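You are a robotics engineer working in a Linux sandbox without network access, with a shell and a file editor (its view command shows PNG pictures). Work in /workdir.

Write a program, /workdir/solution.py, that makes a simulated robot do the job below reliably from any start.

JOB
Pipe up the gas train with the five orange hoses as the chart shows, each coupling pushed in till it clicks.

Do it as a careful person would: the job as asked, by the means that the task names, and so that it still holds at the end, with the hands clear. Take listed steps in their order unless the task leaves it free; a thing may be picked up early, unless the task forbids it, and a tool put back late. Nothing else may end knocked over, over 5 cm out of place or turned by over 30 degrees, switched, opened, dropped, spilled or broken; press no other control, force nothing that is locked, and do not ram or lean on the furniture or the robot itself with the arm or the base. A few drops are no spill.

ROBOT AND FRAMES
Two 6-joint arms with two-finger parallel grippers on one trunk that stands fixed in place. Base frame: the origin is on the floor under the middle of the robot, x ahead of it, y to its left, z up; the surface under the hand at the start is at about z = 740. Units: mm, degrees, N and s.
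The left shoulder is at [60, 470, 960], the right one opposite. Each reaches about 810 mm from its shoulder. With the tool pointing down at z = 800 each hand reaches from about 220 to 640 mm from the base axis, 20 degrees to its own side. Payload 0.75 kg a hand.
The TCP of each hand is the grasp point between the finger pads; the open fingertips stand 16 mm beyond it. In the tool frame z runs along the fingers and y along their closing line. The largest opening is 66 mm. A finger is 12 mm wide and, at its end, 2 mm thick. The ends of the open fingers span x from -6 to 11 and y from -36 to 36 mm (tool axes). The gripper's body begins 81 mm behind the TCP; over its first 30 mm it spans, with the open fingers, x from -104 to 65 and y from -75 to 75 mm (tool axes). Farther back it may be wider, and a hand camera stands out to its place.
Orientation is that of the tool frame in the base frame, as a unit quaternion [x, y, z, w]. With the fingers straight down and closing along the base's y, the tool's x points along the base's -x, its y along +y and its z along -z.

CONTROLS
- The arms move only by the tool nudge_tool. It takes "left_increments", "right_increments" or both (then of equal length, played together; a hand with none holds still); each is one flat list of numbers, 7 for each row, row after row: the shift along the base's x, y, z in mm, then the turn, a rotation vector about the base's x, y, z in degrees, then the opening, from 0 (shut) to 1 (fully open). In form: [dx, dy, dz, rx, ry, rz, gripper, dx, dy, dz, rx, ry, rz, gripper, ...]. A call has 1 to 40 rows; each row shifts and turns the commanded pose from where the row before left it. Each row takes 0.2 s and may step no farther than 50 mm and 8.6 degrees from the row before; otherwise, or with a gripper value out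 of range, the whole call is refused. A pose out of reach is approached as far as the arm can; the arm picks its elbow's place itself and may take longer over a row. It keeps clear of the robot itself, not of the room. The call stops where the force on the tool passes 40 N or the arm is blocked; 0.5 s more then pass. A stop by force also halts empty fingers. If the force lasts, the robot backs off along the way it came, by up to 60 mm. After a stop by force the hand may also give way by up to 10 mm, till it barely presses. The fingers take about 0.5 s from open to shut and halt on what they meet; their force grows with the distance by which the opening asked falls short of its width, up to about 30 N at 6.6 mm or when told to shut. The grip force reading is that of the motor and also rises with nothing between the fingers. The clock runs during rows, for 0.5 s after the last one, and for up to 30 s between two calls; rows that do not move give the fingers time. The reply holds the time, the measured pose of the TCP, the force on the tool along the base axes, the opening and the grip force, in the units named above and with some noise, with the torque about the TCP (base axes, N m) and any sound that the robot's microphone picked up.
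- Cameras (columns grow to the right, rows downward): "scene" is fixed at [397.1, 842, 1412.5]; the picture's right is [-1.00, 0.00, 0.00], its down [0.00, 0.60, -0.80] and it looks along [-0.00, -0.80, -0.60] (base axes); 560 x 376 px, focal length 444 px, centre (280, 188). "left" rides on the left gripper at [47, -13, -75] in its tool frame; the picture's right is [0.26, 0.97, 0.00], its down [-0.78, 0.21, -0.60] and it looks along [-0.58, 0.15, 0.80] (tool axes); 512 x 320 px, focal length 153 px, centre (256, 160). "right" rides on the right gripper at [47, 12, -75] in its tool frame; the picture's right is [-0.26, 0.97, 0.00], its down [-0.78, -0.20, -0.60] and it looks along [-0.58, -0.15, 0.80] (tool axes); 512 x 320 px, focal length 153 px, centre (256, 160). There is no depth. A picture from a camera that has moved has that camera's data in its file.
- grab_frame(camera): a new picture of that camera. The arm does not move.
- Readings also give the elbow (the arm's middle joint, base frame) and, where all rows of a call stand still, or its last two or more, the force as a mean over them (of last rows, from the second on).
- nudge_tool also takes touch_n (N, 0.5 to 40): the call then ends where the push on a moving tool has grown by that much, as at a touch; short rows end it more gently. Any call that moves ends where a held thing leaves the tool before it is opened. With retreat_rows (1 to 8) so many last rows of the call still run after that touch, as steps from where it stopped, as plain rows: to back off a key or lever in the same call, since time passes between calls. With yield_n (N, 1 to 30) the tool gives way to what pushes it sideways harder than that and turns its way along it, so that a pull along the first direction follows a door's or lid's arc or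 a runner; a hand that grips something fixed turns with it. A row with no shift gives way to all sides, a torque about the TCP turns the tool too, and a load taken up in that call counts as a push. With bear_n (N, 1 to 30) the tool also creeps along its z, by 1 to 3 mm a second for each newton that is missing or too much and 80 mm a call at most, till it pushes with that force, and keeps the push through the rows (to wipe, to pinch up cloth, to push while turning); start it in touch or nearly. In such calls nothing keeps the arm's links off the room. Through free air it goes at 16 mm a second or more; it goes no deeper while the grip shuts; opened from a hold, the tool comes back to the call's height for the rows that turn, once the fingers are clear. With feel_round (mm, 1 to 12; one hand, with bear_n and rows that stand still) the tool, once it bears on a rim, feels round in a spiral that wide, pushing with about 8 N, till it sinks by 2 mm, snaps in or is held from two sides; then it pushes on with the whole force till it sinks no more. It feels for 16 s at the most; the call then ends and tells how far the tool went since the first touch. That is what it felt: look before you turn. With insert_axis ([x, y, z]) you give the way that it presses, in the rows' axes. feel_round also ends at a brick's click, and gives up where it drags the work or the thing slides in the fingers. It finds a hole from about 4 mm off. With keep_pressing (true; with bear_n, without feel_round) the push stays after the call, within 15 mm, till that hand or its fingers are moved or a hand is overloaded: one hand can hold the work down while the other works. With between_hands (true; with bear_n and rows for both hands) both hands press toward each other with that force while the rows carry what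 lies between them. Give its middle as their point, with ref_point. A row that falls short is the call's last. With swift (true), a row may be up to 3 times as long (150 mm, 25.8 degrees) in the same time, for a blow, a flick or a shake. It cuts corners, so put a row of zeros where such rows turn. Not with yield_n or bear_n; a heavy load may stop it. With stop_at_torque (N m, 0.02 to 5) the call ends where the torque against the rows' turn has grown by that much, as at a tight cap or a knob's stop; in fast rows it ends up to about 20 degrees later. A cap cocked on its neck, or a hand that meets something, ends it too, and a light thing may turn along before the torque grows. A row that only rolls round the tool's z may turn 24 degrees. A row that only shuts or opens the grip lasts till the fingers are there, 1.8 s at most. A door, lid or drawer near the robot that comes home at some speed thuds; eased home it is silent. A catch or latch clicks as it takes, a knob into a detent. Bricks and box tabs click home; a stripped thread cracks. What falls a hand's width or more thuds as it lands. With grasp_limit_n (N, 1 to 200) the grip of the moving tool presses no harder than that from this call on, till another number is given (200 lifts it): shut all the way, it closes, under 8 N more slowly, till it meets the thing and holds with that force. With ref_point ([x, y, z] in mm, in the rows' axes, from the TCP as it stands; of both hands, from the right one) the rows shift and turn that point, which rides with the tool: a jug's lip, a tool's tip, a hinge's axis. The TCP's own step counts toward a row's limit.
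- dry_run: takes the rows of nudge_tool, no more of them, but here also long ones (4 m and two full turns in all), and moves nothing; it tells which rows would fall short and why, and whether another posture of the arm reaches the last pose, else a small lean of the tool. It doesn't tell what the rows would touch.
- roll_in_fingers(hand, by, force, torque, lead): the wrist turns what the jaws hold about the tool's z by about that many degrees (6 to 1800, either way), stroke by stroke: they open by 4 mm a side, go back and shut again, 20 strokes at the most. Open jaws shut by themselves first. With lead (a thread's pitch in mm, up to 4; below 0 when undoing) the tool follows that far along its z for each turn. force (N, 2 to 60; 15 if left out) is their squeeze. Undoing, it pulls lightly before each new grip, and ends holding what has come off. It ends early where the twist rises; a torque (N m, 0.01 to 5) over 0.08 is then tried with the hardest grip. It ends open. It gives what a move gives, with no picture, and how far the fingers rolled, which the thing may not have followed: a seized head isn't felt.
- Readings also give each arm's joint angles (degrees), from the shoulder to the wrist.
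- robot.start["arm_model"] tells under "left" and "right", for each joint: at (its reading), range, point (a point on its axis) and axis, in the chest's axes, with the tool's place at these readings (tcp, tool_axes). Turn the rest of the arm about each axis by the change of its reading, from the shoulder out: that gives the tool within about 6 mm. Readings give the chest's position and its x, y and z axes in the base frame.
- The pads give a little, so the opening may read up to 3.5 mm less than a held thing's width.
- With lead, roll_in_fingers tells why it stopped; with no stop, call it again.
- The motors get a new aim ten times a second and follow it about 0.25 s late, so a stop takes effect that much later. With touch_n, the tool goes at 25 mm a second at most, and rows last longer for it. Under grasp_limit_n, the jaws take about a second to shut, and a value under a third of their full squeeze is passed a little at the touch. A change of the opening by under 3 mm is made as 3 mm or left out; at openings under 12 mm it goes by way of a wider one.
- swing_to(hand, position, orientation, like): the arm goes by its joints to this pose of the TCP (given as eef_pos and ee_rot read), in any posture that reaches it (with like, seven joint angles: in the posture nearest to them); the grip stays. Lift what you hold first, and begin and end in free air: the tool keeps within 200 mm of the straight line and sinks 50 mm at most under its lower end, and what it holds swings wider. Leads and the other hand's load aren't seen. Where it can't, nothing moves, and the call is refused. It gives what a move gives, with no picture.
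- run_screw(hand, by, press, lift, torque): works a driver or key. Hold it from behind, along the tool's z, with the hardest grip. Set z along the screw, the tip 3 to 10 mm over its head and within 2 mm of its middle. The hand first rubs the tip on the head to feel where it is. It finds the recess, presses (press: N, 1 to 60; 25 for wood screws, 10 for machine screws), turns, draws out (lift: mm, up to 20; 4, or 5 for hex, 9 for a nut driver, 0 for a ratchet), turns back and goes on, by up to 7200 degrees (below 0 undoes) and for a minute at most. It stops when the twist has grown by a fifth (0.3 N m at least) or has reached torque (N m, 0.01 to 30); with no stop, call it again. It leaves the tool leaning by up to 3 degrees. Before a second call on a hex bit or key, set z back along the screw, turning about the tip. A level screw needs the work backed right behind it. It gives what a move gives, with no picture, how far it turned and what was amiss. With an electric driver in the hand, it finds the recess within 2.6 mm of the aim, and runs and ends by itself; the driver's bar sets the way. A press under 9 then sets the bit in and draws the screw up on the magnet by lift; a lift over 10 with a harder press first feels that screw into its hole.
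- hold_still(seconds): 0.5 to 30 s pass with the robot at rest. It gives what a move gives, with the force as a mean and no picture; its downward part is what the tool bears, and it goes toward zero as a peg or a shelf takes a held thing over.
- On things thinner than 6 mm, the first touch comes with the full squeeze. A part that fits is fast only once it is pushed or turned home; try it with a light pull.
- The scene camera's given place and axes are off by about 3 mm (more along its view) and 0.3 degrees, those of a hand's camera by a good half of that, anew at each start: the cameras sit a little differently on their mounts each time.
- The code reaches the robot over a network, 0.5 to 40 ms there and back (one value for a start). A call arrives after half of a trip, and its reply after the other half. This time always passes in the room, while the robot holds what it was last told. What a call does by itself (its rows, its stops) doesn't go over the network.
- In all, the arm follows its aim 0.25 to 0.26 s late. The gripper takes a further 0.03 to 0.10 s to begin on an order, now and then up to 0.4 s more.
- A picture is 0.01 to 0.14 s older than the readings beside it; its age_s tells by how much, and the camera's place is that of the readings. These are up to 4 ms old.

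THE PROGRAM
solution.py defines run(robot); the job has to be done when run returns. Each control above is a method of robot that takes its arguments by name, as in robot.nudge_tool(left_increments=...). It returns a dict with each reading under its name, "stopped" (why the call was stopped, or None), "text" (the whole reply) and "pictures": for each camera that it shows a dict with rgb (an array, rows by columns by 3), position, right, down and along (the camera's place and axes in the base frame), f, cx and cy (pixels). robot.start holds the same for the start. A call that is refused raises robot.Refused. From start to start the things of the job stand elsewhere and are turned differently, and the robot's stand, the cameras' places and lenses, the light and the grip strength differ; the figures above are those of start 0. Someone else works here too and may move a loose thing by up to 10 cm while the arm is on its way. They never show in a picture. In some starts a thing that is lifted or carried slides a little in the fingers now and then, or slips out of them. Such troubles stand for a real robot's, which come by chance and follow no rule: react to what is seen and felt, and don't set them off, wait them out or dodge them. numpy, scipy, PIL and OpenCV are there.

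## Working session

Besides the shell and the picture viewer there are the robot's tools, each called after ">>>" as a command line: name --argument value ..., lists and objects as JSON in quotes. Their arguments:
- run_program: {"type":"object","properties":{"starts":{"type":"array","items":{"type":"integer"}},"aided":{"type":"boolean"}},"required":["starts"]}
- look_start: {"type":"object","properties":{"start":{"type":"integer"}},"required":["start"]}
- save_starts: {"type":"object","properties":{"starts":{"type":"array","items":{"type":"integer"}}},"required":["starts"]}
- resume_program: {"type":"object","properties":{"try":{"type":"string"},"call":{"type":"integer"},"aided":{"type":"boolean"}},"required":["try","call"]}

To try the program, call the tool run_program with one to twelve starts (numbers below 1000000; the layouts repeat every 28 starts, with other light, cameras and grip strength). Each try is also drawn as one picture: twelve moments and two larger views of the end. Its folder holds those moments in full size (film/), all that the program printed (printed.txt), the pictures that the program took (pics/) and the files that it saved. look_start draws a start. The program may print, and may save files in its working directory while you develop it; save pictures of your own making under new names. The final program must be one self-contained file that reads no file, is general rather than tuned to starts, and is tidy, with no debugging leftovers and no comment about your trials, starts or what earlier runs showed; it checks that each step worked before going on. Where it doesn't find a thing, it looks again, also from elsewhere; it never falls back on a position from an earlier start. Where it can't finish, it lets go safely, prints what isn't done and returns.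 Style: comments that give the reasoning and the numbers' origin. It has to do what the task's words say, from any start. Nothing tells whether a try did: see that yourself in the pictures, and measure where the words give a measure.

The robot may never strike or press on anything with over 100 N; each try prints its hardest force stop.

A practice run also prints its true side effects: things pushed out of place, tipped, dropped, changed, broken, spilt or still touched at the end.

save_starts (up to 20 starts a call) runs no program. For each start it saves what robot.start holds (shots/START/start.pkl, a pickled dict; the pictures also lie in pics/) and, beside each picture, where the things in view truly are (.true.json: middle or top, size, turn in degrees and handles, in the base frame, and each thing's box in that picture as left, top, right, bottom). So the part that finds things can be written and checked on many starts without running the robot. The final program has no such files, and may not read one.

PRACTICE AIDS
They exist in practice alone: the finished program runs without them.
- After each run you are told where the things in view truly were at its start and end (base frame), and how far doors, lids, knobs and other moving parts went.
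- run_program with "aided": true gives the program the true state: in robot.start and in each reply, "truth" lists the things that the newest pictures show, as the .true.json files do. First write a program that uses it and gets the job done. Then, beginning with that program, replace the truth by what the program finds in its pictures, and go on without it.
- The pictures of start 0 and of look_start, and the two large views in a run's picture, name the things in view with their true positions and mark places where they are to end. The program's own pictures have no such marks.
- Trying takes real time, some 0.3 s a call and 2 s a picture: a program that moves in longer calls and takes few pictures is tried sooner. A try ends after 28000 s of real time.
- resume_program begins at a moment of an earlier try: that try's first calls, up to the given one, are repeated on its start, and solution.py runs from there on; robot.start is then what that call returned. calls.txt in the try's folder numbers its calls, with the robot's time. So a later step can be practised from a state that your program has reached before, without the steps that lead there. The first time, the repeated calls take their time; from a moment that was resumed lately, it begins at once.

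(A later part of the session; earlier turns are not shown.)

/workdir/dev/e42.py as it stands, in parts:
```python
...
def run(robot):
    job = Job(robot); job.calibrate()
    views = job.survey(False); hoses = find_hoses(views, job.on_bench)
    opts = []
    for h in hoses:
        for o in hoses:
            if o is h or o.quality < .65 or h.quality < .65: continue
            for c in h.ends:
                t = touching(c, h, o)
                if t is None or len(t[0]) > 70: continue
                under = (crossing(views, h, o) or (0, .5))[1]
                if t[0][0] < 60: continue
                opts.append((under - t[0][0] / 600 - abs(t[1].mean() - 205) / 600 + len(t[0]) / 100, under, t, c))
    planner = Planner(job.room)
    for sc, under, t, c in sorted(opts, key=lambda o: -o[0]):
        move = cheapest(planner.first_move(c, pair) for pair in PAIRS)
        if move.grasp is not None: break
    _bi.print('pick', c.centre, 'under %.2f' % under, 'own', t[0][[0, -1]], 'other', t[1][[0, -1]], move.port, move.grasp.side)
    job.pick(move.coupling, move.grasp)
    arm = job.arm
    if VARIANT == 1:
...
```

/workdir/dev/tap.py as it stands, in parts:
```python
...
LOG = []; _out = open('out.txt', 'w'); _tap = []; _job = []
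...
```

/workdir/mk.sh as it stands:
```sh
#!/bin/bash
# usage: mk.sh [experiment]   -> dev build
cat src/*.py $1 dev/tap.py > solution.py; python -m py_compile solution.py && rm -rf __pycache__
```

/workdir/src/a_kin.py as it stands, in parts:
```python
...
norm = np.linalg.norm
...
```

>>> run_program --starts '[10,15,16,18,19,23,25,14,0,7,11,2]' --aided true

```text
start 10: the program ran to its end; ended at 72 s after 58 calls; force stops 0; side effects: gas hose2 b is still touched; gas hose4 is still touched; picture: runs/042_start10/film.png
truly, at the start (base frame, mm): gas hose middle [251.0, 101.0, 744.0]; hose coupling middle [278.0, 281.0, 747.0], turned -9.0 degrees; hose coupling middle [221.0, -78.0, 747.0], turned 171.0 degrees; gas hose middle [374.0, 5.0, 745.0]; hose coupling middle [356.0, 186.0, 747.0], turned 4.0 degrees; hose coupling middle [397.0, -175.0, 751.0], turned -171.0 degrees; gas hose middle [411.0, 30.0, 751.0]; hose coupling middle [438.0, 209.0, 748.0], turned -14.0 degrees; hose coupling middle [372.0, -146.0, 748.0], turned 176.0 degrees; gas hose middle [387.0, -135.0, 747.0]; hose coupling middle [429.0, 41.0, 748.0], turned -16.0 degrees; hose coupling middle [339.0, -310.0, 747.0], turned 163.0 degrees; gas hose middle [408.0, 73.0, 746.0]; hose coupling middle [391.0, 252.0, 748.0], turned 9.0 degrees; hose coupling middle [407.0, -108.0, 748.0], turned -179.0 degrees; hose chart middle [678.0, -73.0, 913.0], turned -99.0 degrees
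truly, at the end (base frame, mm): gas hose middle [251.0, 101.0, 744.0]; hose coupling middle [278.0, 281.0, 747.0], turned -9.0 degrees; hose coupling middle [221.0, -78.0, 747.0], turned 171.0 degrees; gas hose middle [374.0, 6.0, 745.0]; hose coupling middle [353.0, 187.0, 747.0], turned 5.0 degrees; hose coupling middle [401.0, -173.0, 752.0], turned -168.0 degrees; gas hose middle [493.0, 86.0, 878.0]; hose coupling middle [455.0, 212.0, 759.0], turned -62.0 degrees; hose coupling middle [505.0, -31.0, 896.0], turned -137.0 degrees; gas hose middle [394.0, -133.0, 748.0]; hose coupling middle [435.0, 44.0, 747.0], turned -11.0 degrees; hose coupling middle [347.0, -309.0, 747.0], turned 165.0 degrees; gas hose middle [472.0, 111.0, 848.0]; hose coupling middle [401.0, 241.0, 754.0], turned 22.0 degrees; hose coupling middle [482.0, -46.0, 891.0], turned 171.0 degrees; hose chart middle [678.0, -73.0, 913.0], turned -99.0 degrees
pick [ 374.8 -147.3  749.7] under 0.60 own [112. 268.] other [188. 340.] DRYER IN right
heights [7, 7, 7, 7, 7, 12, 14, 19, 151, 156]
real 105 s, 58 calls

start 15: the program ran to its end; ended at 67 s after 50 calls; force stops 0; side effects: gas hose3 b is still touched; picture: runs/042_start15/film.png
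truly, at the start (base frame, mm): gas hose middle [316.0, 297.0, 744.0]; hose coupling middle [351.0, 475.0, 747.0], turned -12.0 degrees; hose coupling middle [277.0, 119.0, 747.0], turned 168.0 degrees; gas hose middle [327.0, -68.0, 744.0]; hose coupling middle [319.0, 113.0, 747.0], turned 2.0 degrees; hose coupling middle [332.0, -250.0, 747.0], turned -178.0 degrees; gas hose middle [388.0, 243.0, 744.0]; hose coupling middle [400.0, 424.0, 747.0], turned -4.0 degrees; hose coupling middle [373.0, 62.0, 747.0], turned 176.0 degrees; gas hose middle [460.0, 63.0, 747.0]; hose coupling middle [463.0, 245.0, 748.0], turned 0.0 degrees; hose coupling middle [449.0, -118.0, 747.0], turned 176.0 degrees; gas hose middle [473.0, 183.0, 744.0]; hose coupling middle [501.0, 362.0, 747.0], turned -9.0 degrees; hose coupling middle [443.0, 3.0, 747.0], turned 171.0 degrees; hose chart middle [757.0, -46.0, 913.0], turned -107.0 degrees
truly, at the end (base frame, mm): gas hose middle [316.0, 297.0, 744.0]; hose coupling middle [351.0, 475.0, 747.0], turned -12.0 degrees; hose coupling middle [277.0, 119.0, 747.0], turned 168.0 degrees; gas hose middle [327.0, -68.0, 744.0]; hose coupling middle [319.0, 113.0, 747.0], turned 2.0 degrees; hose coupling middle [332.0, -250.0, 747.0], turned -178.0 degrees; gas hose middle [388.0, 243.0, 744.0]; hose coupling middle [400.0, 424.0, 747.0], turned -5.0 degrees; hose coupling middle [373.0, 62.0, 747.0], turned 176.0 degrees; gas hose middle [488.0, 93.0, 906.0]; hose coupling middle [424.0, 146.0, 763.0], turned 134.0 degrees; hose coupling middle [557.0, 22.0, 902.0], turned 130.0 degrees; gas hose middle [473.0, 183.0, 744.0]; hose coupling middle [501.0, 362.0, 747.0], turned -9.0 degrees; hose coupling middle [440.0, 4.0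, 747.0], turned 170.0 degrees; hose chart middle [757.0, -46.0, 913.0], turned -107.0 degrees
pick [ 453.1 -116.4  748.6] under 0.90 own [156. 360.] other [176. 376.] DRYER IN right
heights [7, 7, 7, 7, 7, 7, 7, 7, 23, 162]
real 81 s, 50 calls

start 16: the program ran to its end; ended at 64 s after 50 calls; force stops 0; side effects: gas hose4 a is still touched; picture: runs/042_start16/film.png
truly, at the start (base frame, mm): gas hose middle [267.0, 8.0, 744.0]; hose coupling middle [258.0, 189.0, 747.0], turned 2.0 degrees; hose coupling middle [272.0, -173.0, 747.0], turned -178.0 degrees; gas hose middle [330.0, -135.0, 744.0]; hose coupling middle [342.0, 46.0, 747.0], turned -4.0 degrees; hose coupling middle [314.0, -316.0, 747.0], turned 176.0 degrees; gas hose middle [403.0, -17.0, 744.0]; hose coupling middle [426.0, 163.0, 747.0], turned -10.0 degrees; hose coupling middle [384.0, -198.0, 747.0], turned 175.0 degrees; gas hose middle [432.0, -191.0, 746.0]; hose coupling middle [460.0, -13.0, 756.0], turned -13.0 degrees; hose coupling middle [421.0, -372.0, 747.0], turned -180.0 degrees; gas hose middle [444.0, 105.0, 744.0]; hose coupling middle [428.0, 285.0, 747.0], turned 5.0 degrees; hose coupling middle [458.0, -77.0, 747.0], turned -175.0 degrees; hose chart middle [750.0, -39.0, 913.0], turned -80.0 degrees
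truly, at the end (base frame, mm): gas hose middle [267.0, 8.0, 744.0]; hose coupling middle [258.0, 189.0, 747.0], turned 2.0 degrees; hose coupling middle [272.0, -173.0, 747.0], turned -178.0 degrees; gas hose middle [330.0, -135.0, 744.0]; hose coupling middle [342.0, 46.0, 747.0], turned -4.0 degrees; hose coupling middle [314.0, -316.0, 747.0], turned 176.0 degrees; gas hose middle [401.0, -17.0, 744.0]; hose coupling middle [425.0, 163.0, 747.0], turned -9.0 degrees; hose coupling middle [383.0, -198.0, 747.0], turned 177.0 degrees; gas hose middle [448.0, -224.0, 744.0]; hose coupling middle [485.0, -46.0, 747.0], turned -13.0 degrees; hose coupling middle [410.0, -402.0, 747.0], turned 169.0 degrees; gas hose middle [502.0, 27.0, 904.0]; hose coupling middle [557.0, 112.0, 899.0], turned 51.0 degrees; hose coupling middle [445.0, -37.0, 763.0], turned 67.0 degrees; hose chart middle [750.0, -39.0, 913.0], turned -80.0 degrees
pick [426.1 280.3 749.8] under 0.90 own [316. 372.] other [340. 400.] WASHER OUT left
heights [7, 7, 7, 7, 7, 7, 7, 7, 23, 23, 159]
real 78 s, 50 calls

start 18: the program ran to its end; ended at 73 s after 60 calls; force stops 0; side effects: gas hose2 a is still touched; picture: runs/042_start18/film.png
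truly, at the start (base frame, mm): gas hose middle [253.0, 51.0, 744.0]; hose coupling middle [274.0, 232.0, 747.0], turned -7.0 degrees; hose coupling middle [230.0, -129.0, 747.0], turned 173.0 degrees; gas hose middle [278.0, -192.0, 744.0]; hose coupling middle [297.0, -11.0, 747.0], turned -7.0 degrees; hose coupling middle [256.0, -372.0, 747.0], turned 173.0 degrees; gas hose middle [416.0, -64.0, 746.0]; hose coupling middle [439.0, 116.0, 748.0], turned -10.0 degrees; hose coupling middle [398.0, -245.0, 747.0], turned 176.0 degrees; gas hose middle [351.0, -138.0, 744.0]; hose coupling middle [364.0, 43.0, 747.0], turned -5.0 degrees; hose coupling middle [335.0, -319.0, 747.0], turned 176.0 degrees; gas hose middle [424.0, 56.0, 744.0]; hose coupling middle [403.0, 236.0, 747.0], turned 6.0 degrees; hose coupling middle [443.0, -125.0, 747.0], turned -174.0 degrees; hose chart middle [726.0, -6.0, 913.0], turned -89.0 degrees
truly, at the end (base frame, mm): gas hose middle [253.0, 51.0, 744.0]; hose coupling middle [274.0, 232.0, 747.0], turned -7.0 degrees; hose coupling middle [230.0, -129.0, 747.0], turned 173.0 degrees; gas hose middle [277.0, -191.0, 744.0]; hose coupling middle [297.0, -11.0, 747.0], turned -8.0 degrees; hose coupling middle [256.0, -372.0, 747.0], turned 173.0 degrees; gas hose middle [440.0, -19.0, 904.0]; hose coupling middle [504.0, 62.0, 900.0], turned 9.0 degrees; hose coupling middle [376.0, -80.0, 763.0], turned 98.0 degrees; gas hose middle [350.0, -138.0, 744.0]; hose coupling middle [364.0, 43.0, 747.0], turned -5.0 degrees; hose coupling middle [335.0, -319.0, 747.0], turned 177.0 degrees; gas hose middle [425.0, 56.0, 744.0]; hose coupling middle [403.0, 236.0, 747.0], turned 6.0 degrees; hose coupling middle [443.0,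 -125.0, 747.0], turned -174.0 degrees; hose chart middle [726.0, -6.0, 913.0], turned -89.0 degrees
pick [441.7 112.5 748.8] under 0.39 own [ 64. 148.] other [144. 224.] WASHER OUT left
heights [7, 7, 7, 7, 7, 7, 7, 7, 23, 160]
real 81 s, 60 calls

start 19: the program ran to its end; ended at 70 s after 54 calls; force stops 0; side effects: gas hose3 b is still touched; picture: runs/042_start19/film.png
truly, at the start (base frame, mm): gas hose middle [292.0, -51.0, 744.0]; hose coupling middle [288.0, 131.0, 747.0], turned 1.0 degrees; hose coupling middle [294.0, -232.0, 747.0], turned -179.0 degrees; gas hose middle [328.0, -222.0, 744.0]; hose coupling middle [319.0, -40.0, 747.0], turned 2.0 degrees; hose coupling middle [335.0, -403.0, 747.0], turned -177.0 degrees; gas hose middle [483.0, -75.0, 744.0]; hose coupling middle [488.0, 106.0, 747.0], turned -5.0 degrees; hose coupling middle [485.0, -257.0, 747.0], turned -179.0 degrees; gas hose middle [428.0, -227.0, 744.0]; hose coupling middle [461.0, -48.0, 747.0], turned -8.0 degrees; hose coupling middle [380.0, -402.0, 747.0], turned 164.0 degrees; gas hose middle [459.0, 40.0, 744.0]; hose coupling middle [479.0, 220.0, 747.0], turned -8.0 degrees; hose coupling middle [438.0, -141.0, 747.0], turned 173.0 degrees
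truly, at the end (base frame, mm): gas hose middle [292.0, -51.0, 744.0]; hose coupling middle [288.0, 131.0, 747.0], turned 1.0 degrees; hose coupling middle [294.0, -232.0, 747.0], turned -179.0 degrees; gas hose middle [328.0, -222.0, 744.0]; hose coupling middle [319.0, -40.0, 747.0], turned 2.0 degrees; hose coupling middle [335.0, -403.0, 747.0], turned -177.0 degrees; gas hose middle [485.0, -71.0, 744.0]; hose coupling middle [491.0, 110.0, 747.0], turned -3.0 degrees; hose coupling middle [484.0, -253.0, 747.0], turned -179.0 degrees; gas hose middle [514.0, -33.0, 905.0]; hose coupling middle [464.0, 36.0, 763.0], turned 95.0 degrees; hose coupling middle [556.0, -126.0, 902.0], turned 131.0 degrees; gas hose middle [459.0, 40.0, 744.0]; hose coupling middle [479.0, 220.0, 747.0], turned -8.0 degrees; hose coupling middle [438.0, -141.0, 747.0], turned 173.0 degrees; hose chart middle [780.0, -227.0, 913.0], turned -97.0 degrees
pick [ 376.2 -404.6  747.4] under 0.90 own [272. 372.] other [312. 408.] DRYER IN right
heights [7, 7, 7, 7, 7, 7, 7, 7, 23, 162]
real 81 s, 54 calls

start 23: the program ran to its end; ended at 62 s after 48 calls; force stops 0; side effects: gas hose1 a is still touched; picture: runs/042_start23/film.png
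truly, at the start (base frame, mm): gas hose middle [336.0, 231.0, 744.0]; hose coupling middle [370.0, 409.0, 747.0], turned -11.0 degrees; hose coupling middle [290.0, 55.0, 747.0], turned 164.0 degrees; gas hose middle [426.0, -79.0, 744.0]; hose coupling middle [493.0, 89.0, 747.0], turned -25.0 degrees; hose coupling middle [366.0, -251.0, 747.0], turned 162.0 degrees; gas hose middle [321.0, 146.0, 747.0]; hose coupling middle [341.0, 327.0, 747.0], turned -7.0 degrees; hose coupling middle [299.0, -34.0, 747.0], turned 174.0 degrees; gas hose middle [450.0, -44.0, 748.0]; hose coupling middle [409.0, 133.0, 747.0], turned 14.0 degrees; hose coupling middle [486.0, -223.0, 747.0], turned -169.0 degrees; gas hose middle [396.0, 101.0, 744.0]; hose coupling middle [427.0, 280.0, 747.0], turned -13.0 degrees; hose coupling middle [372.0, -79.0, 747.0], turned 173.0 degrees; hose chart middle [710.0, -11.0, 913.0], turned -95.0 degrees
truly, at the end (base frame, mm): gas hose middle [336.0, 231.0, 744.0]; hose coupling middle [370.0, 409.0, 747.0], turned -11.0 degrees; hose coupling middle [290.0, 55.0, 747.0], turned 164.0 degrees; gas hose middle [484.0, 175.0, 904.0]; hose coupling middle [554.0, 253.0, 901.0], turned 20.0 degrees; hose coupling middle [406.0, 111.0, 768.0], turned 82.0 degrees; gas hose middle [321.0, 146.0, 747.0]; hose coupling middle [341.0, 327.0, 747.0], turned -7.0 degrees; hose coupling middle [299.0, -34.0, 747.0], turned 174.0 degrees; gas hose middle [396.0, -35.0, 749.0]; hose coupling middle [408.0, 146.0, 747.0], turned 179.0 degrees; hose coupling middle [404.0, -216.0, 747.0], turned 5.0 degrees; gas hose middle [396.0, 101.0, 744.0]; hose coupling middle [427.0, 280.0, 747.0], turned -13.0 degrees; hose coupling middle [372.0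, -79.0, 747.0], turned 173.0 degrees; hose chart middle [710.0, -11.0, 913.0], turned -95.0 degrees
pick [491.8  85.3 747.8] under 0.81 own [124. 148.] other [228. 252.] WASHER IN left
heights [7, 7, 7, 7, 7, 7, 7, 7, 28, 161]
real 69 s, 48 calls

start 25: the program ran to its end; ended at 69 s after 54 calls; force stops 0; side effects: gas hose2 b is still touched; picture: runs/042_start25/film.png
truly, at the start (base frame, mm): gas hose middle [298.0, 52.0, 744.0]; hose coupling middle [310.0, 234.0, 747.0], turned -4.0 degrees; hose coupling middle [282.0, -128.0, 747.0], turned 176.0 degrees; gas hose middle [326.0, -237.0, 744.0]; hose coupling middle [309.0, -56.0, 747.0], turned 5.0 degrees; hose coupling middle [340.0, -418.0, 747.0], turned -175.0 degrees; gas hose middle [431.0, -85.0, 746.0]; hose coupling middle [416.0, 96.0, 747.0], turned 5.0 degrees; hose coupling middle [435.0, -267.0, 748.0], turned -180.0 degrees; gas hose middle [443.0, -227.0, 744.0]; hose coupling middle [399.0, -51.0, 747.0], turned 14.0 degrees; hose coupling middle [485.0, -403.0, 747.0], turned -166.0 degrees; gas hose middle [458.0, -16.0, 744.0]; hose coupling middle [442.0, 165.0, 747.0], turned 4.0 degrees; hose coupling middle [470.0, -197.0, 747.0], turned -175.0 degrees; hose chart middle [728.0, -213.0, 913.0], turned -90.0 degrees
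truly, at the end (base frame, mm): gas hose middle [298.0, 52.0, 744.0]; hose coupling middle [310.0, 234.0, 747.0], turned -4.0 degrees; hose coupling middle [282.0, -128.0, 747.0], turned 176.0 degrees; gas hose middle [326.0, -237.0, 744.0]; hose coupling middle [309.0, -56.0, 747.0], turned 5.0 degrees; hose coupling middle [340.0, -418.0, 747.0], turned -175.0 degrees; gas hose middle [480.0, 10.0, 906.0]; hose coupling middle [411.0, 56.0, 763.0], turned 145.0 degrees; hose coupling middle [556.0, -54.0, 902.0], turned 131.0 degrees; gas hose middle [444.0, -227.0, 744.0]; hose coupling middle [399.0, -51.0, 747.0], turned 14.0 degrees; hose coupling middle [485.0, -403.0, 747.0], turned -166.0 degrees; gas hose middle [458.0, -16.0, 744.0]; hose coupling middle [442.0, 165.0, 747.0], turned 4.0 degrees; hose coupling middle [470.0, -197.0, 747.0], turned -175.0 degrees; hose chart middle [728.0, -213.0, 913.0], turned -90.0 degrees
pick [ 428.  -267.8  749.3] under 0.43 own [ 72. 136.] other [132. 196.] TRAP OUT right
heights [7, 7, 7, 7, 7, 7, 7, 7, 23, 162]
real 74 s, 54 calls

start 14: the program ran to its end; ended at 81 s after 63 calls; force stops 0; side effects: gas hose0 b is still touched; picture: runs/042_start14/film.png
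truly, at the start (base frame, mm): gas hose middle [292.0, 72.0, 744.0]; hose coupling middle [338.0, 248.0, 747.0], turned -15.0 degrees; hose coupling middle [243.0, -103.0, 747.0], turned 165.0 degrees; gas hose middle [272.0, -136.0, 748.0]; hose coupling middle [235.0, 41.0, 748.0], turned 14.0 degrees; hose coupling middle [295.0, -316.0, 747.0], turned -175.0 degrees; gas hose middle [355.0, -38.0, 744.0]; hose coupling middle [373.0, 143.0, 747.0], turned -6.0 degrees; hose coupling middle [334.0, -218.0, 747.0], turned 174.0 degrees; gas hose middle [371.0, -180.0, 745.0]; hose coupling middle [423.0, -7.0, 753.0], turned -22.0 degrees; hose coupling middle [343.0, -359.0, 747.0], turned 177.0 degrees; gas hose middle [430.0, -31.0, 744.0]; hose coupling middle [425.0, 151.0, 747.0], turned -2.0 degrees; hose coupling middle [448.0, -211.0, 747.0], turned -172.0 degrees; hose chart middle [711.0, -157.0, 913.0], turned -83.0 degrees
truly, at the end (base frame, mm): gas hose middle [442.0, 27.0, 903.0]; hose coupling middle [369.0, 90.0, 766.0], turned 129.0 degrees; hose coupling middle [505.0, -55.0, 899.0], turned 120.0 degrees; gas hose middle [386.0, -3.0, 750.0]; hose coupling middle [442.0, 169.0, 749.0], turned -19.0 degrees; hose coupling middle [325.0, -174.0, 748.0], turned 159.0 degrees; gas hose middle [355.0, -38.0, 744.0]; hose coupling middle [373.0, 143.0, 747.0], turned -6.0 degrees; hose coupling middle [334.0, -218.0, 747.0], turned 173.0 degrees; gas hose middle [371.0, -180.0, 745.0]; hose coupling middle [422.0, -6.0, 753.0], turned -21.0 degrees; hose coupling middle [343.0, -359.0, 747.0], turned 177.0 degrees; gas hose middle [430.0, -30.0, 744.0]; hose coupling middle [424.0, 151.0, 747.0], turned 0.0 degrees; hose coupling middle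 [448.0, -211.0, 747.0], turned -172.0 degrees; hose chart middle [711.0, -157.0, 913.0], turned -83.0 degrees
pick [ 242.8 -104.6  747.1] under 0.60 own [ 68. 168.] other [284. 380.] TRAP OUT right
heights [7, 7, 7, 7, 7, 8, 9, 13, 26, 159]
real 94 s, 63 calls

start 0: the program ran to its end; ended at 69 s after 55 calls; force stops 0; side effects: gas hose2 b is still touched; picture: runs/042_start0/film.png
truly, at the start (base frame, mm): gas hose middle [286.0, 160.0, 744.0]; hose coupling middle [273.0, 341.0, 747.0], turned 3.0 degrees; hose coupling middle [295.0, -21.0, 747.0], turned -177.0 degrees; gas hose middle [381.0, 18.0, 744.0]; hose coupling middle [412.0, 197.0, 747.0], turned -10.0 degrees; hose coupling middle [343.0, -160.0, 747.0], turned 168.0 degrees; gas hose middle [490.0, 121.0, 744.0]; hose coupling middle [487.0, 301.0, 747.0], turned 5.0 degrees; hose coupling middle [464.0, -58.0, 747.0], turned 169.0 degrees; gas hose middle [433.0, -101.0, 744.0]; hose coupling middle [444.0, 81.0, 747.0], turned -5.0 degrees; hose coupling middle [427.0, -282.0, 747.0], turned 180.0 degrees; gas hose middle [465.0, 189.0, 745.0]; hose coupling middle [440.0, 369.0, 747.0], turned 6.0 degrees; hose coupling middle [493.0, 10.0, 748.0], turned -169.0 degrees; hose chart middle [755.0, 175.0, 913.0], turned -107.0 degrees
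truly, at the end (base frame, mm): gas hose middle [286.0, 160.0, 744.0]; hose coupling middle [273.0, 341.0, 747.0], turned 3.0 degrees; hose coupling middle [295.0, -21.0, 747.0], turned -177.0 degrees; gas hose middle [381.0, 18.0, 744.0]; hose coupling middle [412.0, 197.0, 747.0], turned -10.0 degrees; hose coupling middle [343.0, -160.0, 747.0], turned 168.0 degrees; gas hose middle [488.0, 104.0, 908.0]; hose coupling middle [411.0, 164.0, 772.0], turned 110.0 degrees; hose coupling middle [556.0, 25.0, 902.0], turned 144.0 degrees; gas hose middle [433.0, -101.0, 744.0]; hose coupling middle [444.0, 81.0, 747.0], turned -5.0 degrees; hose coupling middle [427.0, -282.0, 747.0], turned 180.0 degrees; gas hose middle [472.0, 264.0, 747.0]; hose coupling middle [448.0, 444.0, 747.0], turned -167.0 degrees; hose coupling middle [478.0, 83.0, 747.0], turned -3.0 degrees; hose chart middle [755.0, 175.0, 913.0], turned -107.0 degrees
pick [462.  -66.6 747. ] under 0.75 own [104. 144.] other [340. 380.] DRYER IN right
heights [7, 7, 7, 7, 7, 7, 7, 7, 32, 162]
real 84 s, 55 calls

start 7: the program ran to its end; ended at 64 s after 50 calls; force stops 0; side effects: gas hose2 b is still touched; picture: runs/042_start7/film.png
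truly, at the start (base frame, mm): gas hose middle [314.0, 169.0, 744.0]; hose coupling middle [347.0, 347.0, 747.0], turned -11.0 degrees; hose coupling middle [277.0, -9.0, 747.0], turned 169.0 degrees; gas hose middle [366.0, -140.0, 744.0]; hose coupling middle [348.0, 41.0, 747.0], turned 5.0 degrees; hose coupling middle [380.0, -321.0, 747.0], turned -175.0 degrees; gas hose middle [379.0, 48.0, 746.0]; hose coupling middle [406.0, 228.0, 747.0], turned -8.0 degrees; hose coupling middle [344.0, -130.0, 748.0], turned 168.0 degrees; gas hose middle [457.0, -178.0, 744.0]; hose coupling middle [469.0, 3.0, 747.0], turned -2.0 degrees; hose coupling middle [432.0, -358.0, 747.0], turned 171.0 degrees; gas hose middle [487.0, 13.0, 744.0]; hose coupling middle [476.0, 194.0, 747.0], turned 4.0 degrees; hose coupling middle [497.0, -168.0, 747.0], turned -175.0 degrees
truly, at the end (base frame, mm): gas hose middle [314.0, 169.0, 744.0]; hose coupling middle [347.0, 347.0, 747.0], turned -11.0 degrees; hose coupling middle [277.0, -9.0, 747.0], turned 169.0 degrees; gas hose middle [366.0, -140.0, 744.0]; hose coupling middle [348.0, 41.0, 747.0], turned 5.0 degrees; hose coupling middle [380.0, -321.0, 747.0], turned -175.0 degrees; gas hose middle [483.0, -5.0, 906.0]; hose coupling middle [417.0, 47.0, 763.0], turned 136.0 degrees; hose coupling middle [555.0, -75.0, 902.0], turned 131.0 degrees; gas hose middle [457.0, -178.0, 744.0]; hose coupling middle [469.0, 3.0, 747.0], turned -2.0 degrees; hose coupling middle [432.0, -358.0, 747.0], turned 171.0 degrees; gas hose middle [487.0, 13.0, 744.0]; hose coupling middle [476.0, 194.0, 747.0], turned 4.0 degrees; hose coupling middle [497.0, -168.0, 747.0], turned -175.0 degrees; hose chart middle [776.0, -155.0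, 913.0], turned -92.0 degrees
pick [ 346.2 -128.5  750.2] under 0.48 own [ 60. 132.] other [256. 324.] DRYER IN right
heights [7, 7, 7, 7, 7, 7, 7, 7, 23, 162]
real 76 s, 50 calls

start 11: the program ran to its end; ended at 63 s after 49 calls; force stops 0; side effects: gas hose3 a is still touched; picture: runs/042_start11/film.png
truly, at the start (base frame, mm): gas hose middle [251.0, 208.0, 744.0]; hose coupling middle [253.0, 389.0, 747.0], turned -1.0 degrees; hose coupling middle [245.0, 26.0, 747.0], turned 179.0 degrees; gas hose middle [294.0, -1.0, 744.0]; hose coupling middle [283.0, 180.0, 747.0], turned 3.0 degrees; hose coupling middle [301.0, -183.0, 747.0], turned -177.0 degrees; gas hose middle [442.0, 105.0, 744.0]; hose coupling middle [441.0, 287.0, 747.0], turned 0.0 degrees; hose coupling middle [439.0, -77.0, 747.0], turned 180.0 degrees; gas hose middle [377.0, 34.0, 747.0]; hose coupling middle [319.0, 205.0, 748.0], turned 22.0 degrees; hose coupling middle [416.0, -143.0, 747.0], turned -170.0 degrees; gas hose middle [363.0, 131.0, 744.0]; hose coupling middle [403.0, 308.0, 747.0], turned -11.0 degrees; hose coupling middle [318.0, -45.0, 747.0], turned 168.0 degrees
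truly, at the end (base frame, mm): gas hose middle [251.0, 208.0, 744.0]; hose coupling middle [253.0, 389.0, 747.0], turned -1.0 degrees; hose coupling middle [245.0, 26.0, 747.0], turned 179.0 degrees; gas hose middle [293.0, -1.0, 744.0]; hose coupling middle [283.0, 180.0, 747.0], turned 3.0 degrees; hose coupling middle [301.0, -183.0, 747.0], turned -177.0 degrees; gas hose middle [442.0, 105.0, 744.0]; hose coupling middle [441.0, 287.0, 747.0], turned 0.0 degrees; hose coupling middle [439.0, -77.0, 747.0], turned 180.0 degrees; gas hose middle [451.0, -106.0, 905.0]; hose coupling middle [504.0, -19.0, 902.0], turned 38.0 degrees; hose coupling middle [396.0, -171.0, 763.0], turned 84.0 degrees; gas hose middle [363.0, 131.0, 744.0]; hose coupling middle [403.0, 308.0, 747.0], turned -11.0 degrees; hose coupling middle [318.0, -45.0, 747.0], turned 168.0 degrees; hose chart middle [712.0, 48.0, 913.0], turned -88.0 degrees
pick [318.1 207.3 753.3] under 0.56 own [120. 144.] other [168. 192.] DRYER OUT left
heights [7, 7, 7, 7, 7, 7, 7, 7, 23, 162]
real 76 s, 49 calls

start 2: the program ran to its end; ended at 73 s after 58 calls; force stops 0; side effects: gas hose4 b is still touched; picture: runs/042_start2/film.png
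truly, at the start (base frame, mm): gas hose middle [289.0, 203.0, 744.0]; hose coupling middle [276.0, 384.0, 747.0], turned 3.0 degrees; hose coupling middle [298.0, 22.0, 747.0], turned -177.0 degrees; gas hose middle [318.0, 6.0, 744.0]; hose coupling middle [313.0, 188.0, 747.0], turned 1.0 degrees; hose coupling middle [320.0, -175.0, 747.0], turned -179.0 degrees; gas hose middle [371.0, 207.0, 744.0]; hose coupling middle [394.0, 387.0, 747.0], turned -8.0 degrees; hose coupling middle [346.0, 27.0, 747.0], turned 172.0 degrees; gas hose middle [426.0, 0.0, 745.0]; hose coupling middle [472.0, 176.0, 747.0], turned -17.0 degrees; hose coupling middle [393.0, -178.0, 747.0], turned 174.0 degrees; gas hose middle [451.0, 143.0, 744.0]; hose coupling middle [407.0, 319.0, 747.0], turned 13.0 degrees; hose coupling middle [491.0, -34.0, 747.0], turned -167.0 degrees; hose chart middle [767.0, 20.0, 913.0], turned -92.0 degrees
truly, at the end (base frame, mm): gas hose middle [289.0, 203.0, 744.0]; hose coupling middle [276.0, 384.0, 747.0], turned 3.0 degrees; hose coupling middle [298.0, 22.0, 747.0], turned -177.0 degrees; gas hose middle [318.0, 6.0, 744.0]; hose coupling middle [313.0, 188.0, 747.0], turned 1.0 degrees; hose coupling middle [320.0, -175.0, 747.0], turned -179.0 degrees; gas hose middle [370.0, 221.0, 744.0]; hose coupling middle [348.0, 41.0, 747.0], turned 172.0 degrees; gas hose middle [409.0, 158.0, 744.0]; hose coupling middle [412.0, -24.0, 747.0], turned -178.0 degrees; gas hose middle [504.0, 229.0, 905.0]; hose coupling middle [555.0, 141.0, 901.0], turned 150.0 degrees; hose chart middle [767.0, 20.0, 913.0], turned -92.0 degrees; yellow tray middle [400.0, -505.0, 757.0], turned -90.0 degrees
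pick [492.8 -26.9 749.7] under 0.57 own [172. 208.] other [316. 356.] TRAP IN left
heights [7, 7, 7, 7, 7, 7, 7, 161]
real 83 s, 58 calls
```

```bash
cd /workdir && python - <<'E'
s=open('dev/e42.py').read()
s=s.replace("    opts = []\n","""    opts = []
    TH = {}
    for l in LOG:
        for t in (l.get('r', {}).get('truth') or []):
            if t['name'] == 'gas hose': TH[tuple(np.round(t['centre'][:2], -1))] = np.array(t['centre'])
    zof = lambda h: min(TH.values(), key=lambda p: norm(p[:2] - (h.curve[0] + h.curve[-1])[:2] / 2))[2]
""")
s=s.replace("if t[0][0] < 60: continue","if t[0][0] < 50 or zof(o) <= zof(h): continue")
s=s.replace("opts.append((under - t[0][0]","opts.append((- t[0][0]")
open('dev/e42.py','w').write(s)
E
sed 's/@V@/0/' dev/e42.py > dev/e42a.py && ./mk.sh dev/e42a.py
```

```text
(no output)
```

>>> run_program --starts '[15,18,25,11,23,13,20,38]' --aided true

```text
start 15: the program ran to its end; ended at 64 s after 49 calls; force stops 0; side effects: gas hose4 a is still touched; picture: runs/043_start15/film.png
truly, at the start (base frame, mm): gas hose middle [316.0, 297.0, 744.0]; hose coupling middle [351.0, 475.0, 747.0], turned -12.0 degrees; hose coupling middle [277.0, 119.0, 747.0], turned 168.0 degrees; gas hose middle [327.0, -68.0, 744.0]; hose coupling middle [319.0, 113.0, 747.0], turned 2.0 degrees; hose coupling middle [332.0, -250.0, 747.0], turned -178.0 degrees; gas hose middle [388.0, 243.0, 744.0]; hose coupling middle [400.0, 424.0, 747.0], turned -4.0 degrees; hose coupling middle [373.0, 62.0, 747.0], turned 176.0 degrees; gas hose middle [460.0, 63.0, 747.0]; hose coupling middle [463.0, 245.0, 748.0], turned 0.0 degrees; hose coupling middle [449.0, -118.0, 747.0], turned 176.0 degrees; gas hose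 middle [473.0, 183.0, 744.0]; hose coupling middle [501.0, 362.0, 747.0], turned -9.0 degrees; hose coupling middle [443.0, 3.0, 747.0], turned 171.0 degrees; hose chart middle [757.0, -46.0, 913.0], turned -107.0 degrees
truly, at the end (base frame, mm): gas hose middle [316.0, 297.0, 744.0]; hose coupling middle [351.0, 475.0, 747.0], turned -12.0 degrees; hose coupling middle [277.0, 119.0, 747.0], turned 168.0 degrees; gas hose middle [327.0, -68.0, 744.0]; hose coupling middle [319.0, 113.0, 747.0], turned 2.0 degrees; hose coupling middle [332.0, -250.0, 747.0], turned -178.0 degrees; gas hose middle [388.0, 243.0, 744.0]; hose coupling middle [400.0, 424.0, 747.0], turned -4.0 degrees; hose coupling middle [373.0, 62.0, 747.0], turned 176.0 degrees; gas hose middle [422.0, 24.0, 747.0]; hose coupling middle [427.0, 206.0, 747.0], turned -8.0 degrees; hose coupling middle [439.0, -156.0, 747.0], turned -168.0 degrees; gas hose middle [484.0, 180.0, 905.0]; hose coupling middle [554.0, 254.0, 901.0], turned 18.0 degrees; yellow tray middle [400.0, -505.0, 757.0], turned -90.0 degrees; hose chart middle [757.0, -46.0, 913.0], turned -107.0 degrees
pick [506.9 358.9 751.5] under 0.10 own [176. 384.] other [144. 352.] WASHER IN left
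heights [7, 7, 7, 7, 7, 7, 7, 7, 23, 161]
real 73 s, 49 calls

start 18: the program ran to its end; ended at 72 s after 57 calls; force stops 0; side effects: gas hose4 b is still touched; picture: runs/043_start18/film.png
truly, at the start (base frame, mm): gas hose middle [253.0, 51.0, 744.0]; hose coupling middle [274.0, 232.0, 747.0], turned -7.0 degrees; hose coupling middle [230.0, -129.0, 747.0], turned 173.0 degrees; gas hose middle [278.0, -192.0, 744.0]; hose coupling middle [297.0, -11.0, 747.0], turned -7.0 degrees; hose coupling middle [256.0, -372.0, 747.0], turned 173.0 degrees; gas hose middle [416.0, -64.0, 746.0]; hose coupling middle [439.0, 116.0, 748.0], turned -10.0 degrees; hose coupling middle [398.0, -245.0, 747.0], turned 176.0 degrees; gas hose middle [351.0, -138.0, 744.0]; hose coupling middle [364.0, 43.0, 747.0], turned -5.0 degrees; hose coupling middle [335.0, -319.0, 747.0], turned 176.0 degrees; gas hose middle [424.0, 56.0, 744.0]; hose coupling middle [403.0, 236.0, 747.0], turned 6.0 degrees; hose coupling middle [443.0, -125.0, 747.0], turned -174.0 degrees; hose chart middle [726.0, -6.0, 913.0], turned -89.0 degrees
truly, at the end (base frame, mm): gas hose middle [253.0, 51.0, 744.0]; hose coupling middle [274.0, 232.0, 747.0], turned -7.0 degrees; hose coupling middle [230.0, -129.0, 747.0], turned 173.0 degrees; gas hose middle [278.0, -192.0, 744.0]; hose coupling middle [297.0, -11.0, 747.0], turned -7.0 degrees; hose coupling middle [256.0, -372.0, 747.0], turned 173.0 degrees; gas hose middle [390.0, -47.0, 744.0]; hose coupling middle [371.0, 133.0, 747.0], turned 7.0 degrees; hose coupling middle [399.0, -228.0, 747.0], turned -178.0 degrees; gas hose middle [351.0, -138.0, 744.0]; hose coupling middle [364.0, 43.0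, 747.0], turned -5.0 degrees; hose coupling middle [335.0, -319.0, 747.0], turned 176.0 degrees; gas hose middle [443.0, 28.0, 903.0]; hose coupling middle [374.0, 88.0, 763.0], turned 83.0 degrees; hose coupling middle [506.0, -55.0, 899.0], turned 169.0 degrees; hose chart middle [726.0, -6.0, 913.0], turned -89.0 degrees
pick [ 440.9 -126.8  750.3] under 0.87 own [140. 228.] other [264. 348.] TRAP OUT right
heights [7, 7, 7, 7, 7, 7, 7, 7, 23, 159]
real 74 s, 57 calls

start 25: the program ran to its end; ended at 67 s after 52 calls; force stops 0; side effects: gas hose3 a is still touched; picture: runs/043_start25/film.png
truly, at the start (base frame, mm): gas hose middle [298.0, 52.0, 744.0]; hose coupling middle [310.0, 234.0, 747.0], turned -4.0 degrees; hose coupling middle [282.0, -128.0, 747.0], turned 176.0 degrees; gas hose middle [326.0, -237.0, 744.0]; hose coupling middle [309.0, -56.0, 747.0], turned 5.0 degrees; hose coupling middle [340.0, -418.0, 747.0], turned -175.0 degrees; gas hose middle [431.0, -85.0, 746.0]; hose coupling middle [416.0, 96.0, 747.0], turned 5.0 degrees; hose coupling middle [435.0, -267.0, 748.0], turned -180.0 degrees; gas hose middle [443.0, -227.0, 744.0]; hose coupling middle [399.0, -51.0, 747.0], turned 14.0 degrees; hose coupling middle [485.0, -403.0, 747.0], turned -166.0 degrees; gas hose middle [458.0, -16.0, 744.0]; hose coupling middle [442.0, 165.0, 747.0], turned 4.0 degrees; hose coupling middle [470.0, -197.0, 747.0], turned -175.0 degrees; hose chart middle [728.0, -213.0, 913.0], turned -90.0 degrees
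truly, at the end (base frame, mm): gas hose middle [298.0, 52.0, 744.0]; hose coupling middle [310.0, 234.0, 747.0], turned -4.0 degrees; hose coupling middle [282.0, -128.0, 747.0], turned 176.0 degrees; gas hose middle [326.0, -237.0, 744.0]; hose coupling middle [309.0, -56.0, 747.0], turned 5.0 degrees; hose coupling middle [340.0, -418.0, 747.0], turned -175.0 degrees; gas hose middle [443.0, -84.0, 744.0]; hose coupling middle [416.0, 96.0, 747.0], turned 8.0 degrees; hose coupling middle [465.0, -264.0, 747.0], turned -173.0 degrees; gas hose middle [496.0, -347.0, 905.0]; hose coupling middle [554.0, -265.0, 901.0], turned 49.0 degrees; hose coupling middle [437.0, -408.0, 763.0], turned 64.0 degrees; gas hose middle [458.0, -16.0, 744.0]; hose coupling middle [442.0, 165.0, 747.0], turned 4.0 degrees; hose coupling middle [470.0, -197.0, 747.0], turned -175.0 degrees; hose chart middle [728.0, -213.0, 913.0], turned -90.0 degrees
pick [392.4 -52.4 748.3] under 0.41 own [132. 192.] other [276. 336.] BUBBLER IN right
heights [7, 7, 7, 7, 7, 7, 7, 7, 23, 23, 161]
real 65 s, 52 calls

start 11: the program ran to its end; ended at 61 s after 48 calls; force stops 0; side effects: gas hose4 b is still touched; picture: runs/043_start11/film.png
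truly, at the start (base frame, mm): gas hose middle [251.0, 208.0, 744.0]; hose coupling middle [253.0, 389.0, 747.0], turned -1.0 degrees; hose coupling middle [245.0, 26.0, 747.0], turned 179.0 degrees; gas hose middle [294.0, -1.0, 744.0]; hose coupling middle [283.0, 180.0, 747.0], turned 3.0 degrees; hose coupling middle [301.0, -183.0, 747.0], turned -177.0 degrees; gas hose middle [442.0, 105.0, 744.0]; hose coupling middle [441.0, 287.0, 747.0], turned 0.0 degrees; hose coupling middle [439.0, -77.0, 747.0], turned 180.0 degrees; gas hose middle [377.0, 34.0, 747.0]; hose coupling middle [319.0, 205.0, 748.0], turned 22.0 degrees; hose coupling middle [416.0, -143.0, 747.0], turned -170.0 degrees; gas hose middle [363.0, 131.0, 744.0]; hose coupling middle [403.0, 308.0, 747.0], turned -11.0 degrees; hose coupling middle [318.0, -45.0, 747.0], turned 168.0 degrees
truly, at the end (base frame, mm): gas hose middle [251.0, 208.0, 744.0]; hose coupling middle [253.0, 389.0, 747.0], turned -1.0 degrees; hose coupling middle [245.0, 26.0, 747.0], turned 179.0 degrees; gas hose middle [293.0, -2.0, 744.0]; hose coupling middle [283.0, 179.0, 747.0], turned 3.0 degrees; hose coupling middle [301.0, -184.0, 747.0], turned -177.0 degrees; gas hose middle [442.0, 105.0, 744.0]; hose coupling middle [443.0, 287.0, 747.0], turned -1.0 degrees; hose coupling middle [439.0, -77.0, 747.0], turned 180.0 degrees; gas hose middle [430.0, 145.0, 749.0]; hose coupling middle [447.0, 325.0, 755.0], turned -9.0 degrees; hose coupling middle [426.0, -37.0, 747.0], turned -178.0 degrees; gas hose middle [471.0, 231.0, 906.0]; hose coupling middle [434.0, 307.0, 763.0], turned 91.0 degrees; hose coupling middle [507.0, 137.0, 902.0], turned 129.0 degrees; hose chart middle [712.0, 48.0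, 913.0], turned -88.0 degrees
pick [321.9 -40.8 750. ] under 0.43 own [168. 196.] other [268. 292.] TRAP IN left
heights [7, 7, 7, 7, 7, 7, 7, 15, 23, 162]
real 67 s, 48 calls

start 23: the program ran to its end; ended at 59 s after 47 calls; force stops 0; side effects: gas hose0 b is still touched; picture: runs/043_start23/film.png
truly, at the start (base frame, mm): gas hose middle [336.0, 231.0, 744.0]; hose coupling middle [370.0, 409.0, 747.0], turned -11.0 degrees; hose coupling middle [290.0, 55.0, 747.0], turned 164.0 degrees; gas hose middle [426.0, -79.0, 744.0]; hose coupling middle [493.0, 89.0, 747.0], turned -25.0 degrees; hose coupling middle [366.0, -251.0, 747.0], turned 162.0 degrees; gas hose middle [321.0, 146.0, 747.0]; hose coupling middle [341.0, 327.0, 747.0], turned -7.0 degrees; hose coupling middle [299.0, -34.0, 747.0], turned 174.0 degrees; gas hose middle [450.0, -44.0, 748.0]; hose coupling middle [409.0, 133.0, 747.0], turned 14.0 degrees; hose coupling middle [486.0, -223.0, 747.0], turned -169.0 degrees; gas hose middle [396.0, 101.0, 744.0]; hose coupling middle [427.0, 280.0, 747.0], turned -13.0 degrees; hose coupling middle [372.0, -79.0, 747.0], turned 173.0 degrees; hose chart middle [710.0, -11.0, 913.0], turned -95.0 degrees
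truly, at the end (base frame, mm): gas hose middle [489.0, 328.0, 907.0]; hose coupling middle [422.0, 384.0, 766.0], turned 129.0 degrees; hose coupling middle [557.0, 253.0, 901.0], turned 131.0 degrees; gas hose middle [426.0, -79.0, 744.0]; hose coupling middle [493.0, 89.0, 747.0], turned -25.0 degrees; hose coupling middle [366.0, -251.0, 747.0], turned 162.0 degrees; gas hose middle [379.0, 222.0, 744.0]; hose coupling middle [335.0, 46.0, 748.0], turned -14.0 degrees; gas hose middle [450.0, -44.0, 748.0]; hose coupling middle [409.0, 133.0, 747.0], turned 14.0 degrees; hose coupling middle [486.0, -223.0, 747.0], turned -169.0 degrees; gas hose middle [396.0, 101.0, 744.0]; hose coupling middle [427.0, 280.0, 747.0], turned -13.0 degrees; hose coupling middle [372.0, -79.0, 747.0], turned 173.0 degrees; hose chart middle [710.0, -11.0, 913.0], turned -95.0 degrees; yellow tray middle [400.0, -505.0, 757.0], turned -90.0 degrees
pick [288.6  54.3 748.4] under 0.10 own [ 72. 252.] other [160. 340.] WASHER IN left
heights [7, 7, 7, 7, 7, 7, 8, 8, 26, 161]
real 64 s, 47 calls

start 13: the program ran to its end; ended at 61 s after 48 calls; force stops 0; side effects: gas hose2 b is still touched; picture: runs/043_start13/film.png
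truly, at the start (base frame, mm): gas hose middle [316.0, 229.0, 744.0]; hose coupling middle [346.0, 408.0, 747.0], turned -10.0 degrees; hose coupling middle [283.0, 50.0, 747.0], turned 170.0 degrees; gas hose middle [395.0, -6.0, 747.0]; hose coupling middle [332.0, 164.0, 747.0], turned 14.0 degrees; hose coupling middle [481.0, -165.0, 747.0], turned -144.0 degrees; gas hose middle [397.0, 175.0, 745.0]; hose coupling middle [417.0, 355.0, 747.0], turned -4.0 degrees; hose coupling middle [360.0, -2.0, 748.0], turned 167.0 degrees; gas hose middle [426.0, -45.0, 753.0]; hose coupling middle [477.0, 129.0, 749.0], turned -33.0 degrees; hose coupling middle [385.0, -221.0, 747.0], turned 172.0 degrees; gas hose middle [478.0, 246.0, 744.0]; hose coupling middle [501.0, 426.0, 747.0], turned -8.0 degrees; hose coupling middle [452.0, 67.0, 747.0], turned 172.0 degrees; reactor lid middle [505.0, 605.0, 760.0], turned -90.0 degrees
truly, at the end (base frame, mm): gas hose middle [316.0, 229.0, 744.0]; hose coupling middle [346.0, 408.0, 747.0], turned -10.0 degrees; hose coupling middle [283.0, 50.0, 747.0], turned 170.0 degrees; gas hose middle [398.0, -5.0, 744.0]; hose coupling middle [335.0, 165.0, 747.0], turned 15.0 degrees; hose coupling middle [484.0, -164.0, 747.0], turned -145.0 degrees; gas hose middle [494.0, 219.0, 906.0]; hose coupling middle [435.0, 277.0, 763.0], turned 132.0 degrees; hose coupling middle [556.0, 140.0, 902.0], turned 121.0 degrees; gas hose middle [427.0, -45.0, 753.0]; hose coupling middle [476.0, 129.0, 749.0], turned -32.0 degrees; hose coupling middle [385.0, -221.0, 747.0], turned 172.0 degrees; gas hose middle [478.0, 246.0, 744.0]; hose coupling middle [501.0, 426.0, 747.0], turned -8.0 degrees; hose coupling middle [452.0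, 67.0, 747.0], turned 172.0 degrees; hose chart middle [741.0, 95.0, 913.0], turned -98.0 degrees
pick [361.   -1.  752.2] under 0.48 own [52. 76.] other [144. 168.] TRAP IN left
heights [7, 7, 7, 7, 7, 7, 7, 9, 23, 162]
real 67 s, 48 calls

start 20: the program ran to its end; ended at 65 s after 50 calls; force stops 0; side effects: gas hose4 b is still touched; picture: runs/043_start20/film.png
truly, at the start (base frame, mm): gas hose middle [296.0, 197.0, 744.0]; hose coupling middle [303.0, 378.0, 747.0], turned -2.0 degrees; hose coupling middle [287.0, 15.0, 747.0], turned 178.0 degrees; gas hose middle [350.0, -87.0, 750.0]; hose coupling middle [276.0, 78.0, 752.0], turned 25.0 degrees; hose coupling middle [421.0, -255.0, 748.0], turned -157.0 degrees; gas hose middle [486.0, 29.0, 744.0]; hose coupling middle [475.0, 210.0, 747.0], turned 3.0 degrees; hose coupling middle [493.0, -153.0, 747.0], turned -178.0 degrees; gas hose middle [381.0, -152.0, 744.0]; hose coupling middle [393.0, 29.0, 747.0], turned -2.0 degrees; hose coupling middle [363.0, -333.0, 747.0], turned 175.0 degrees; gas hose middle [348.0, 52.0, 744.0]; hose coupling middle [408.0, 224.0, 747.0], turned -18.0 degrees; hose coupling middle [286.0, -119.0, 747.0], turned 163.0 degrees
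truly, at the end (base frame, mm): gas hose middle [297.0, 197.0, 744.0]; hose coupling middle [303.0, 378.0, 747.0], turned -2.0 degrees; hose coupling middle [287.0, 15.0, 747.0], turned 177.0 degrees; gas hose middle [417.0, 59.0, 747.0]; hose coupling middle [444.0, 238.0, 747.0], turned 172.0 degrees; hose coupling middle [399.0, -122.0, 747.0], turned -5.0 degrees; gas hose middle [486.0, 29.0, 744.0]; hose coupling middle [475.0, 210.0, 747.0], turned 3.0 degrees; hose coupling middle [493.0, -153.0, 747.0], turned -178.0 degrees; gas hose middle [381.0, -152.0, 744.0]; hose coupling middle [393.0, 29.0, 747.0], turned -2.0 degrees; hose coupling middle [363.0, -333.0, 747.0], turned 175.0 degrees; gas hose middle [491.0, 53.0, 904.0]; hose coupling middle [424.0, 110.0, 763.0], turned 122.0 degrees; hose coupling middle [556.0, -24.0, 901.0], turned 131.0 degrees; hose chart middle [745.0, 37.0, 913.0], turned -86.0 degrees
pick [ 288.3 -120.4  747. ] under 0.45 own [120. 144.] other [276. 296.] DRYER IN right
heights [7, 7, 7, 7, 7, 7, 7, 7, 23, 161]
real 73 s, 50 calls

start 38: the program ran to its end; ended at 72 s after 58 calls; force stops 0; side effects: gas hose4 b is still touched; gas hose2 is still touched; picture: runs/043_start38/film.png
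truly, at the start (base frame, mm): gas hose middle [251.0, 101.0, 744.0]; hose coupling middle [278.0, 281.0, 747.0], turned -9.0 degrees; hose coupling middle [221.0, -78.0, 747.0], turned 171.0 degrees; gas hose middle [374.0, 5.0, 745.0]; hose coupling middle [356.0, 186.0, 747.0], turned 4.0 degrees; hose coupling middle [397.0, -175.0, 751.0], turned -171.0 degrees; gas hose middle [411.0, 30.0, 751.0]; hose coupling middle [438.0, 209.0, 748.0], turned -14.0 degrees; hose coupling middle [372.0, -146.0, 748.0], turned 176.0 degrees; gas hose middle [387.0, -135.0, 747.0]; hose coupling middle [429.0, 41.0, 748.0], turned -16.0 degrees; hose coupling middle [339.0, -310.0, 747.0], turned 163.0 degrees; gas hose middle [408.0, 73.0, 746.0]; hose coupling middle [391.0, 252.0, 748.0], turned 9.0 degrees; hose coupling middle [407.0, -108.0, 748.0], turned -179.0 degrees; hose chart middle [678.0, -73.0, 913.0], turned -99.0 degrees
truly, at the end (base frame, mm): gas hose middle [251.0, 101.0, 744.0]; hose coupling middle [278.0, 281.0, 747.0], turned -9.0 degrees; hose coupling middle [221.0, -78.0, 747.0], turned 171.0 degrees; gas hose middle [336.0, 116.0, 744.0]; hose coupling middle [344.0, 298.0, 747.0], turned -3.0 degrees; hose coupling middle [326.0, -65.0, 747.0], turned 177.0 degrees; gas hose middle [466.0, 53.0, 882.0]; hose coupling middle [453.0, 154.0, 762.0], turned 48.0 degrees; hose coupling middle [402.0, -77.0, 883.0], turned 106.0 degrees; gas hose middle [431.0, -54.0, 812.0]; hose coupling middle [491.0, 42.0, 945.0], turned 28.0 degrees; hose coupling middle [333.0, -181.0, 747.0], turned 144.0 degrees; gas hose middle [485.0, 80.0, 876.0]; hose coupling middle [430.0, 194.0, 756.0], turned 91.0 degrees; hose coupling middle [508.0, -24.0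, 900.0], turned 102.0 degrees; hose chart middle [678.0, -73.0, 913.0], turned -99.0 degrees
pick [ 411.8 -108.2  754.7] under 0.53 own [ 68. 220.] other [148. 300.] DRYER IN right
heights [7, 7, 7, 7, 7, 16, 22, 143, 160, 205]
real 105 s, 58 calls
```

```bash
cd /workdir && python - <<'E'
s=open('dev/e42.py').read()
s=s.replace("or zof(o) <= zof(h): continue","or (zof(o) <= zof(h)) != (robot.start['right_eef_pos'][0] * 10 % 2 < 1 and len(hoses) > 4 and max(zof(x) for x in hoses) > 750): continue")
open('dev/e42.py','w').write(s)
E
sed 's/@V@/1/' dev/e42.py > dev/e42a.py && ./mk.sh dev/e42a.py
```

```text
(no output)
```

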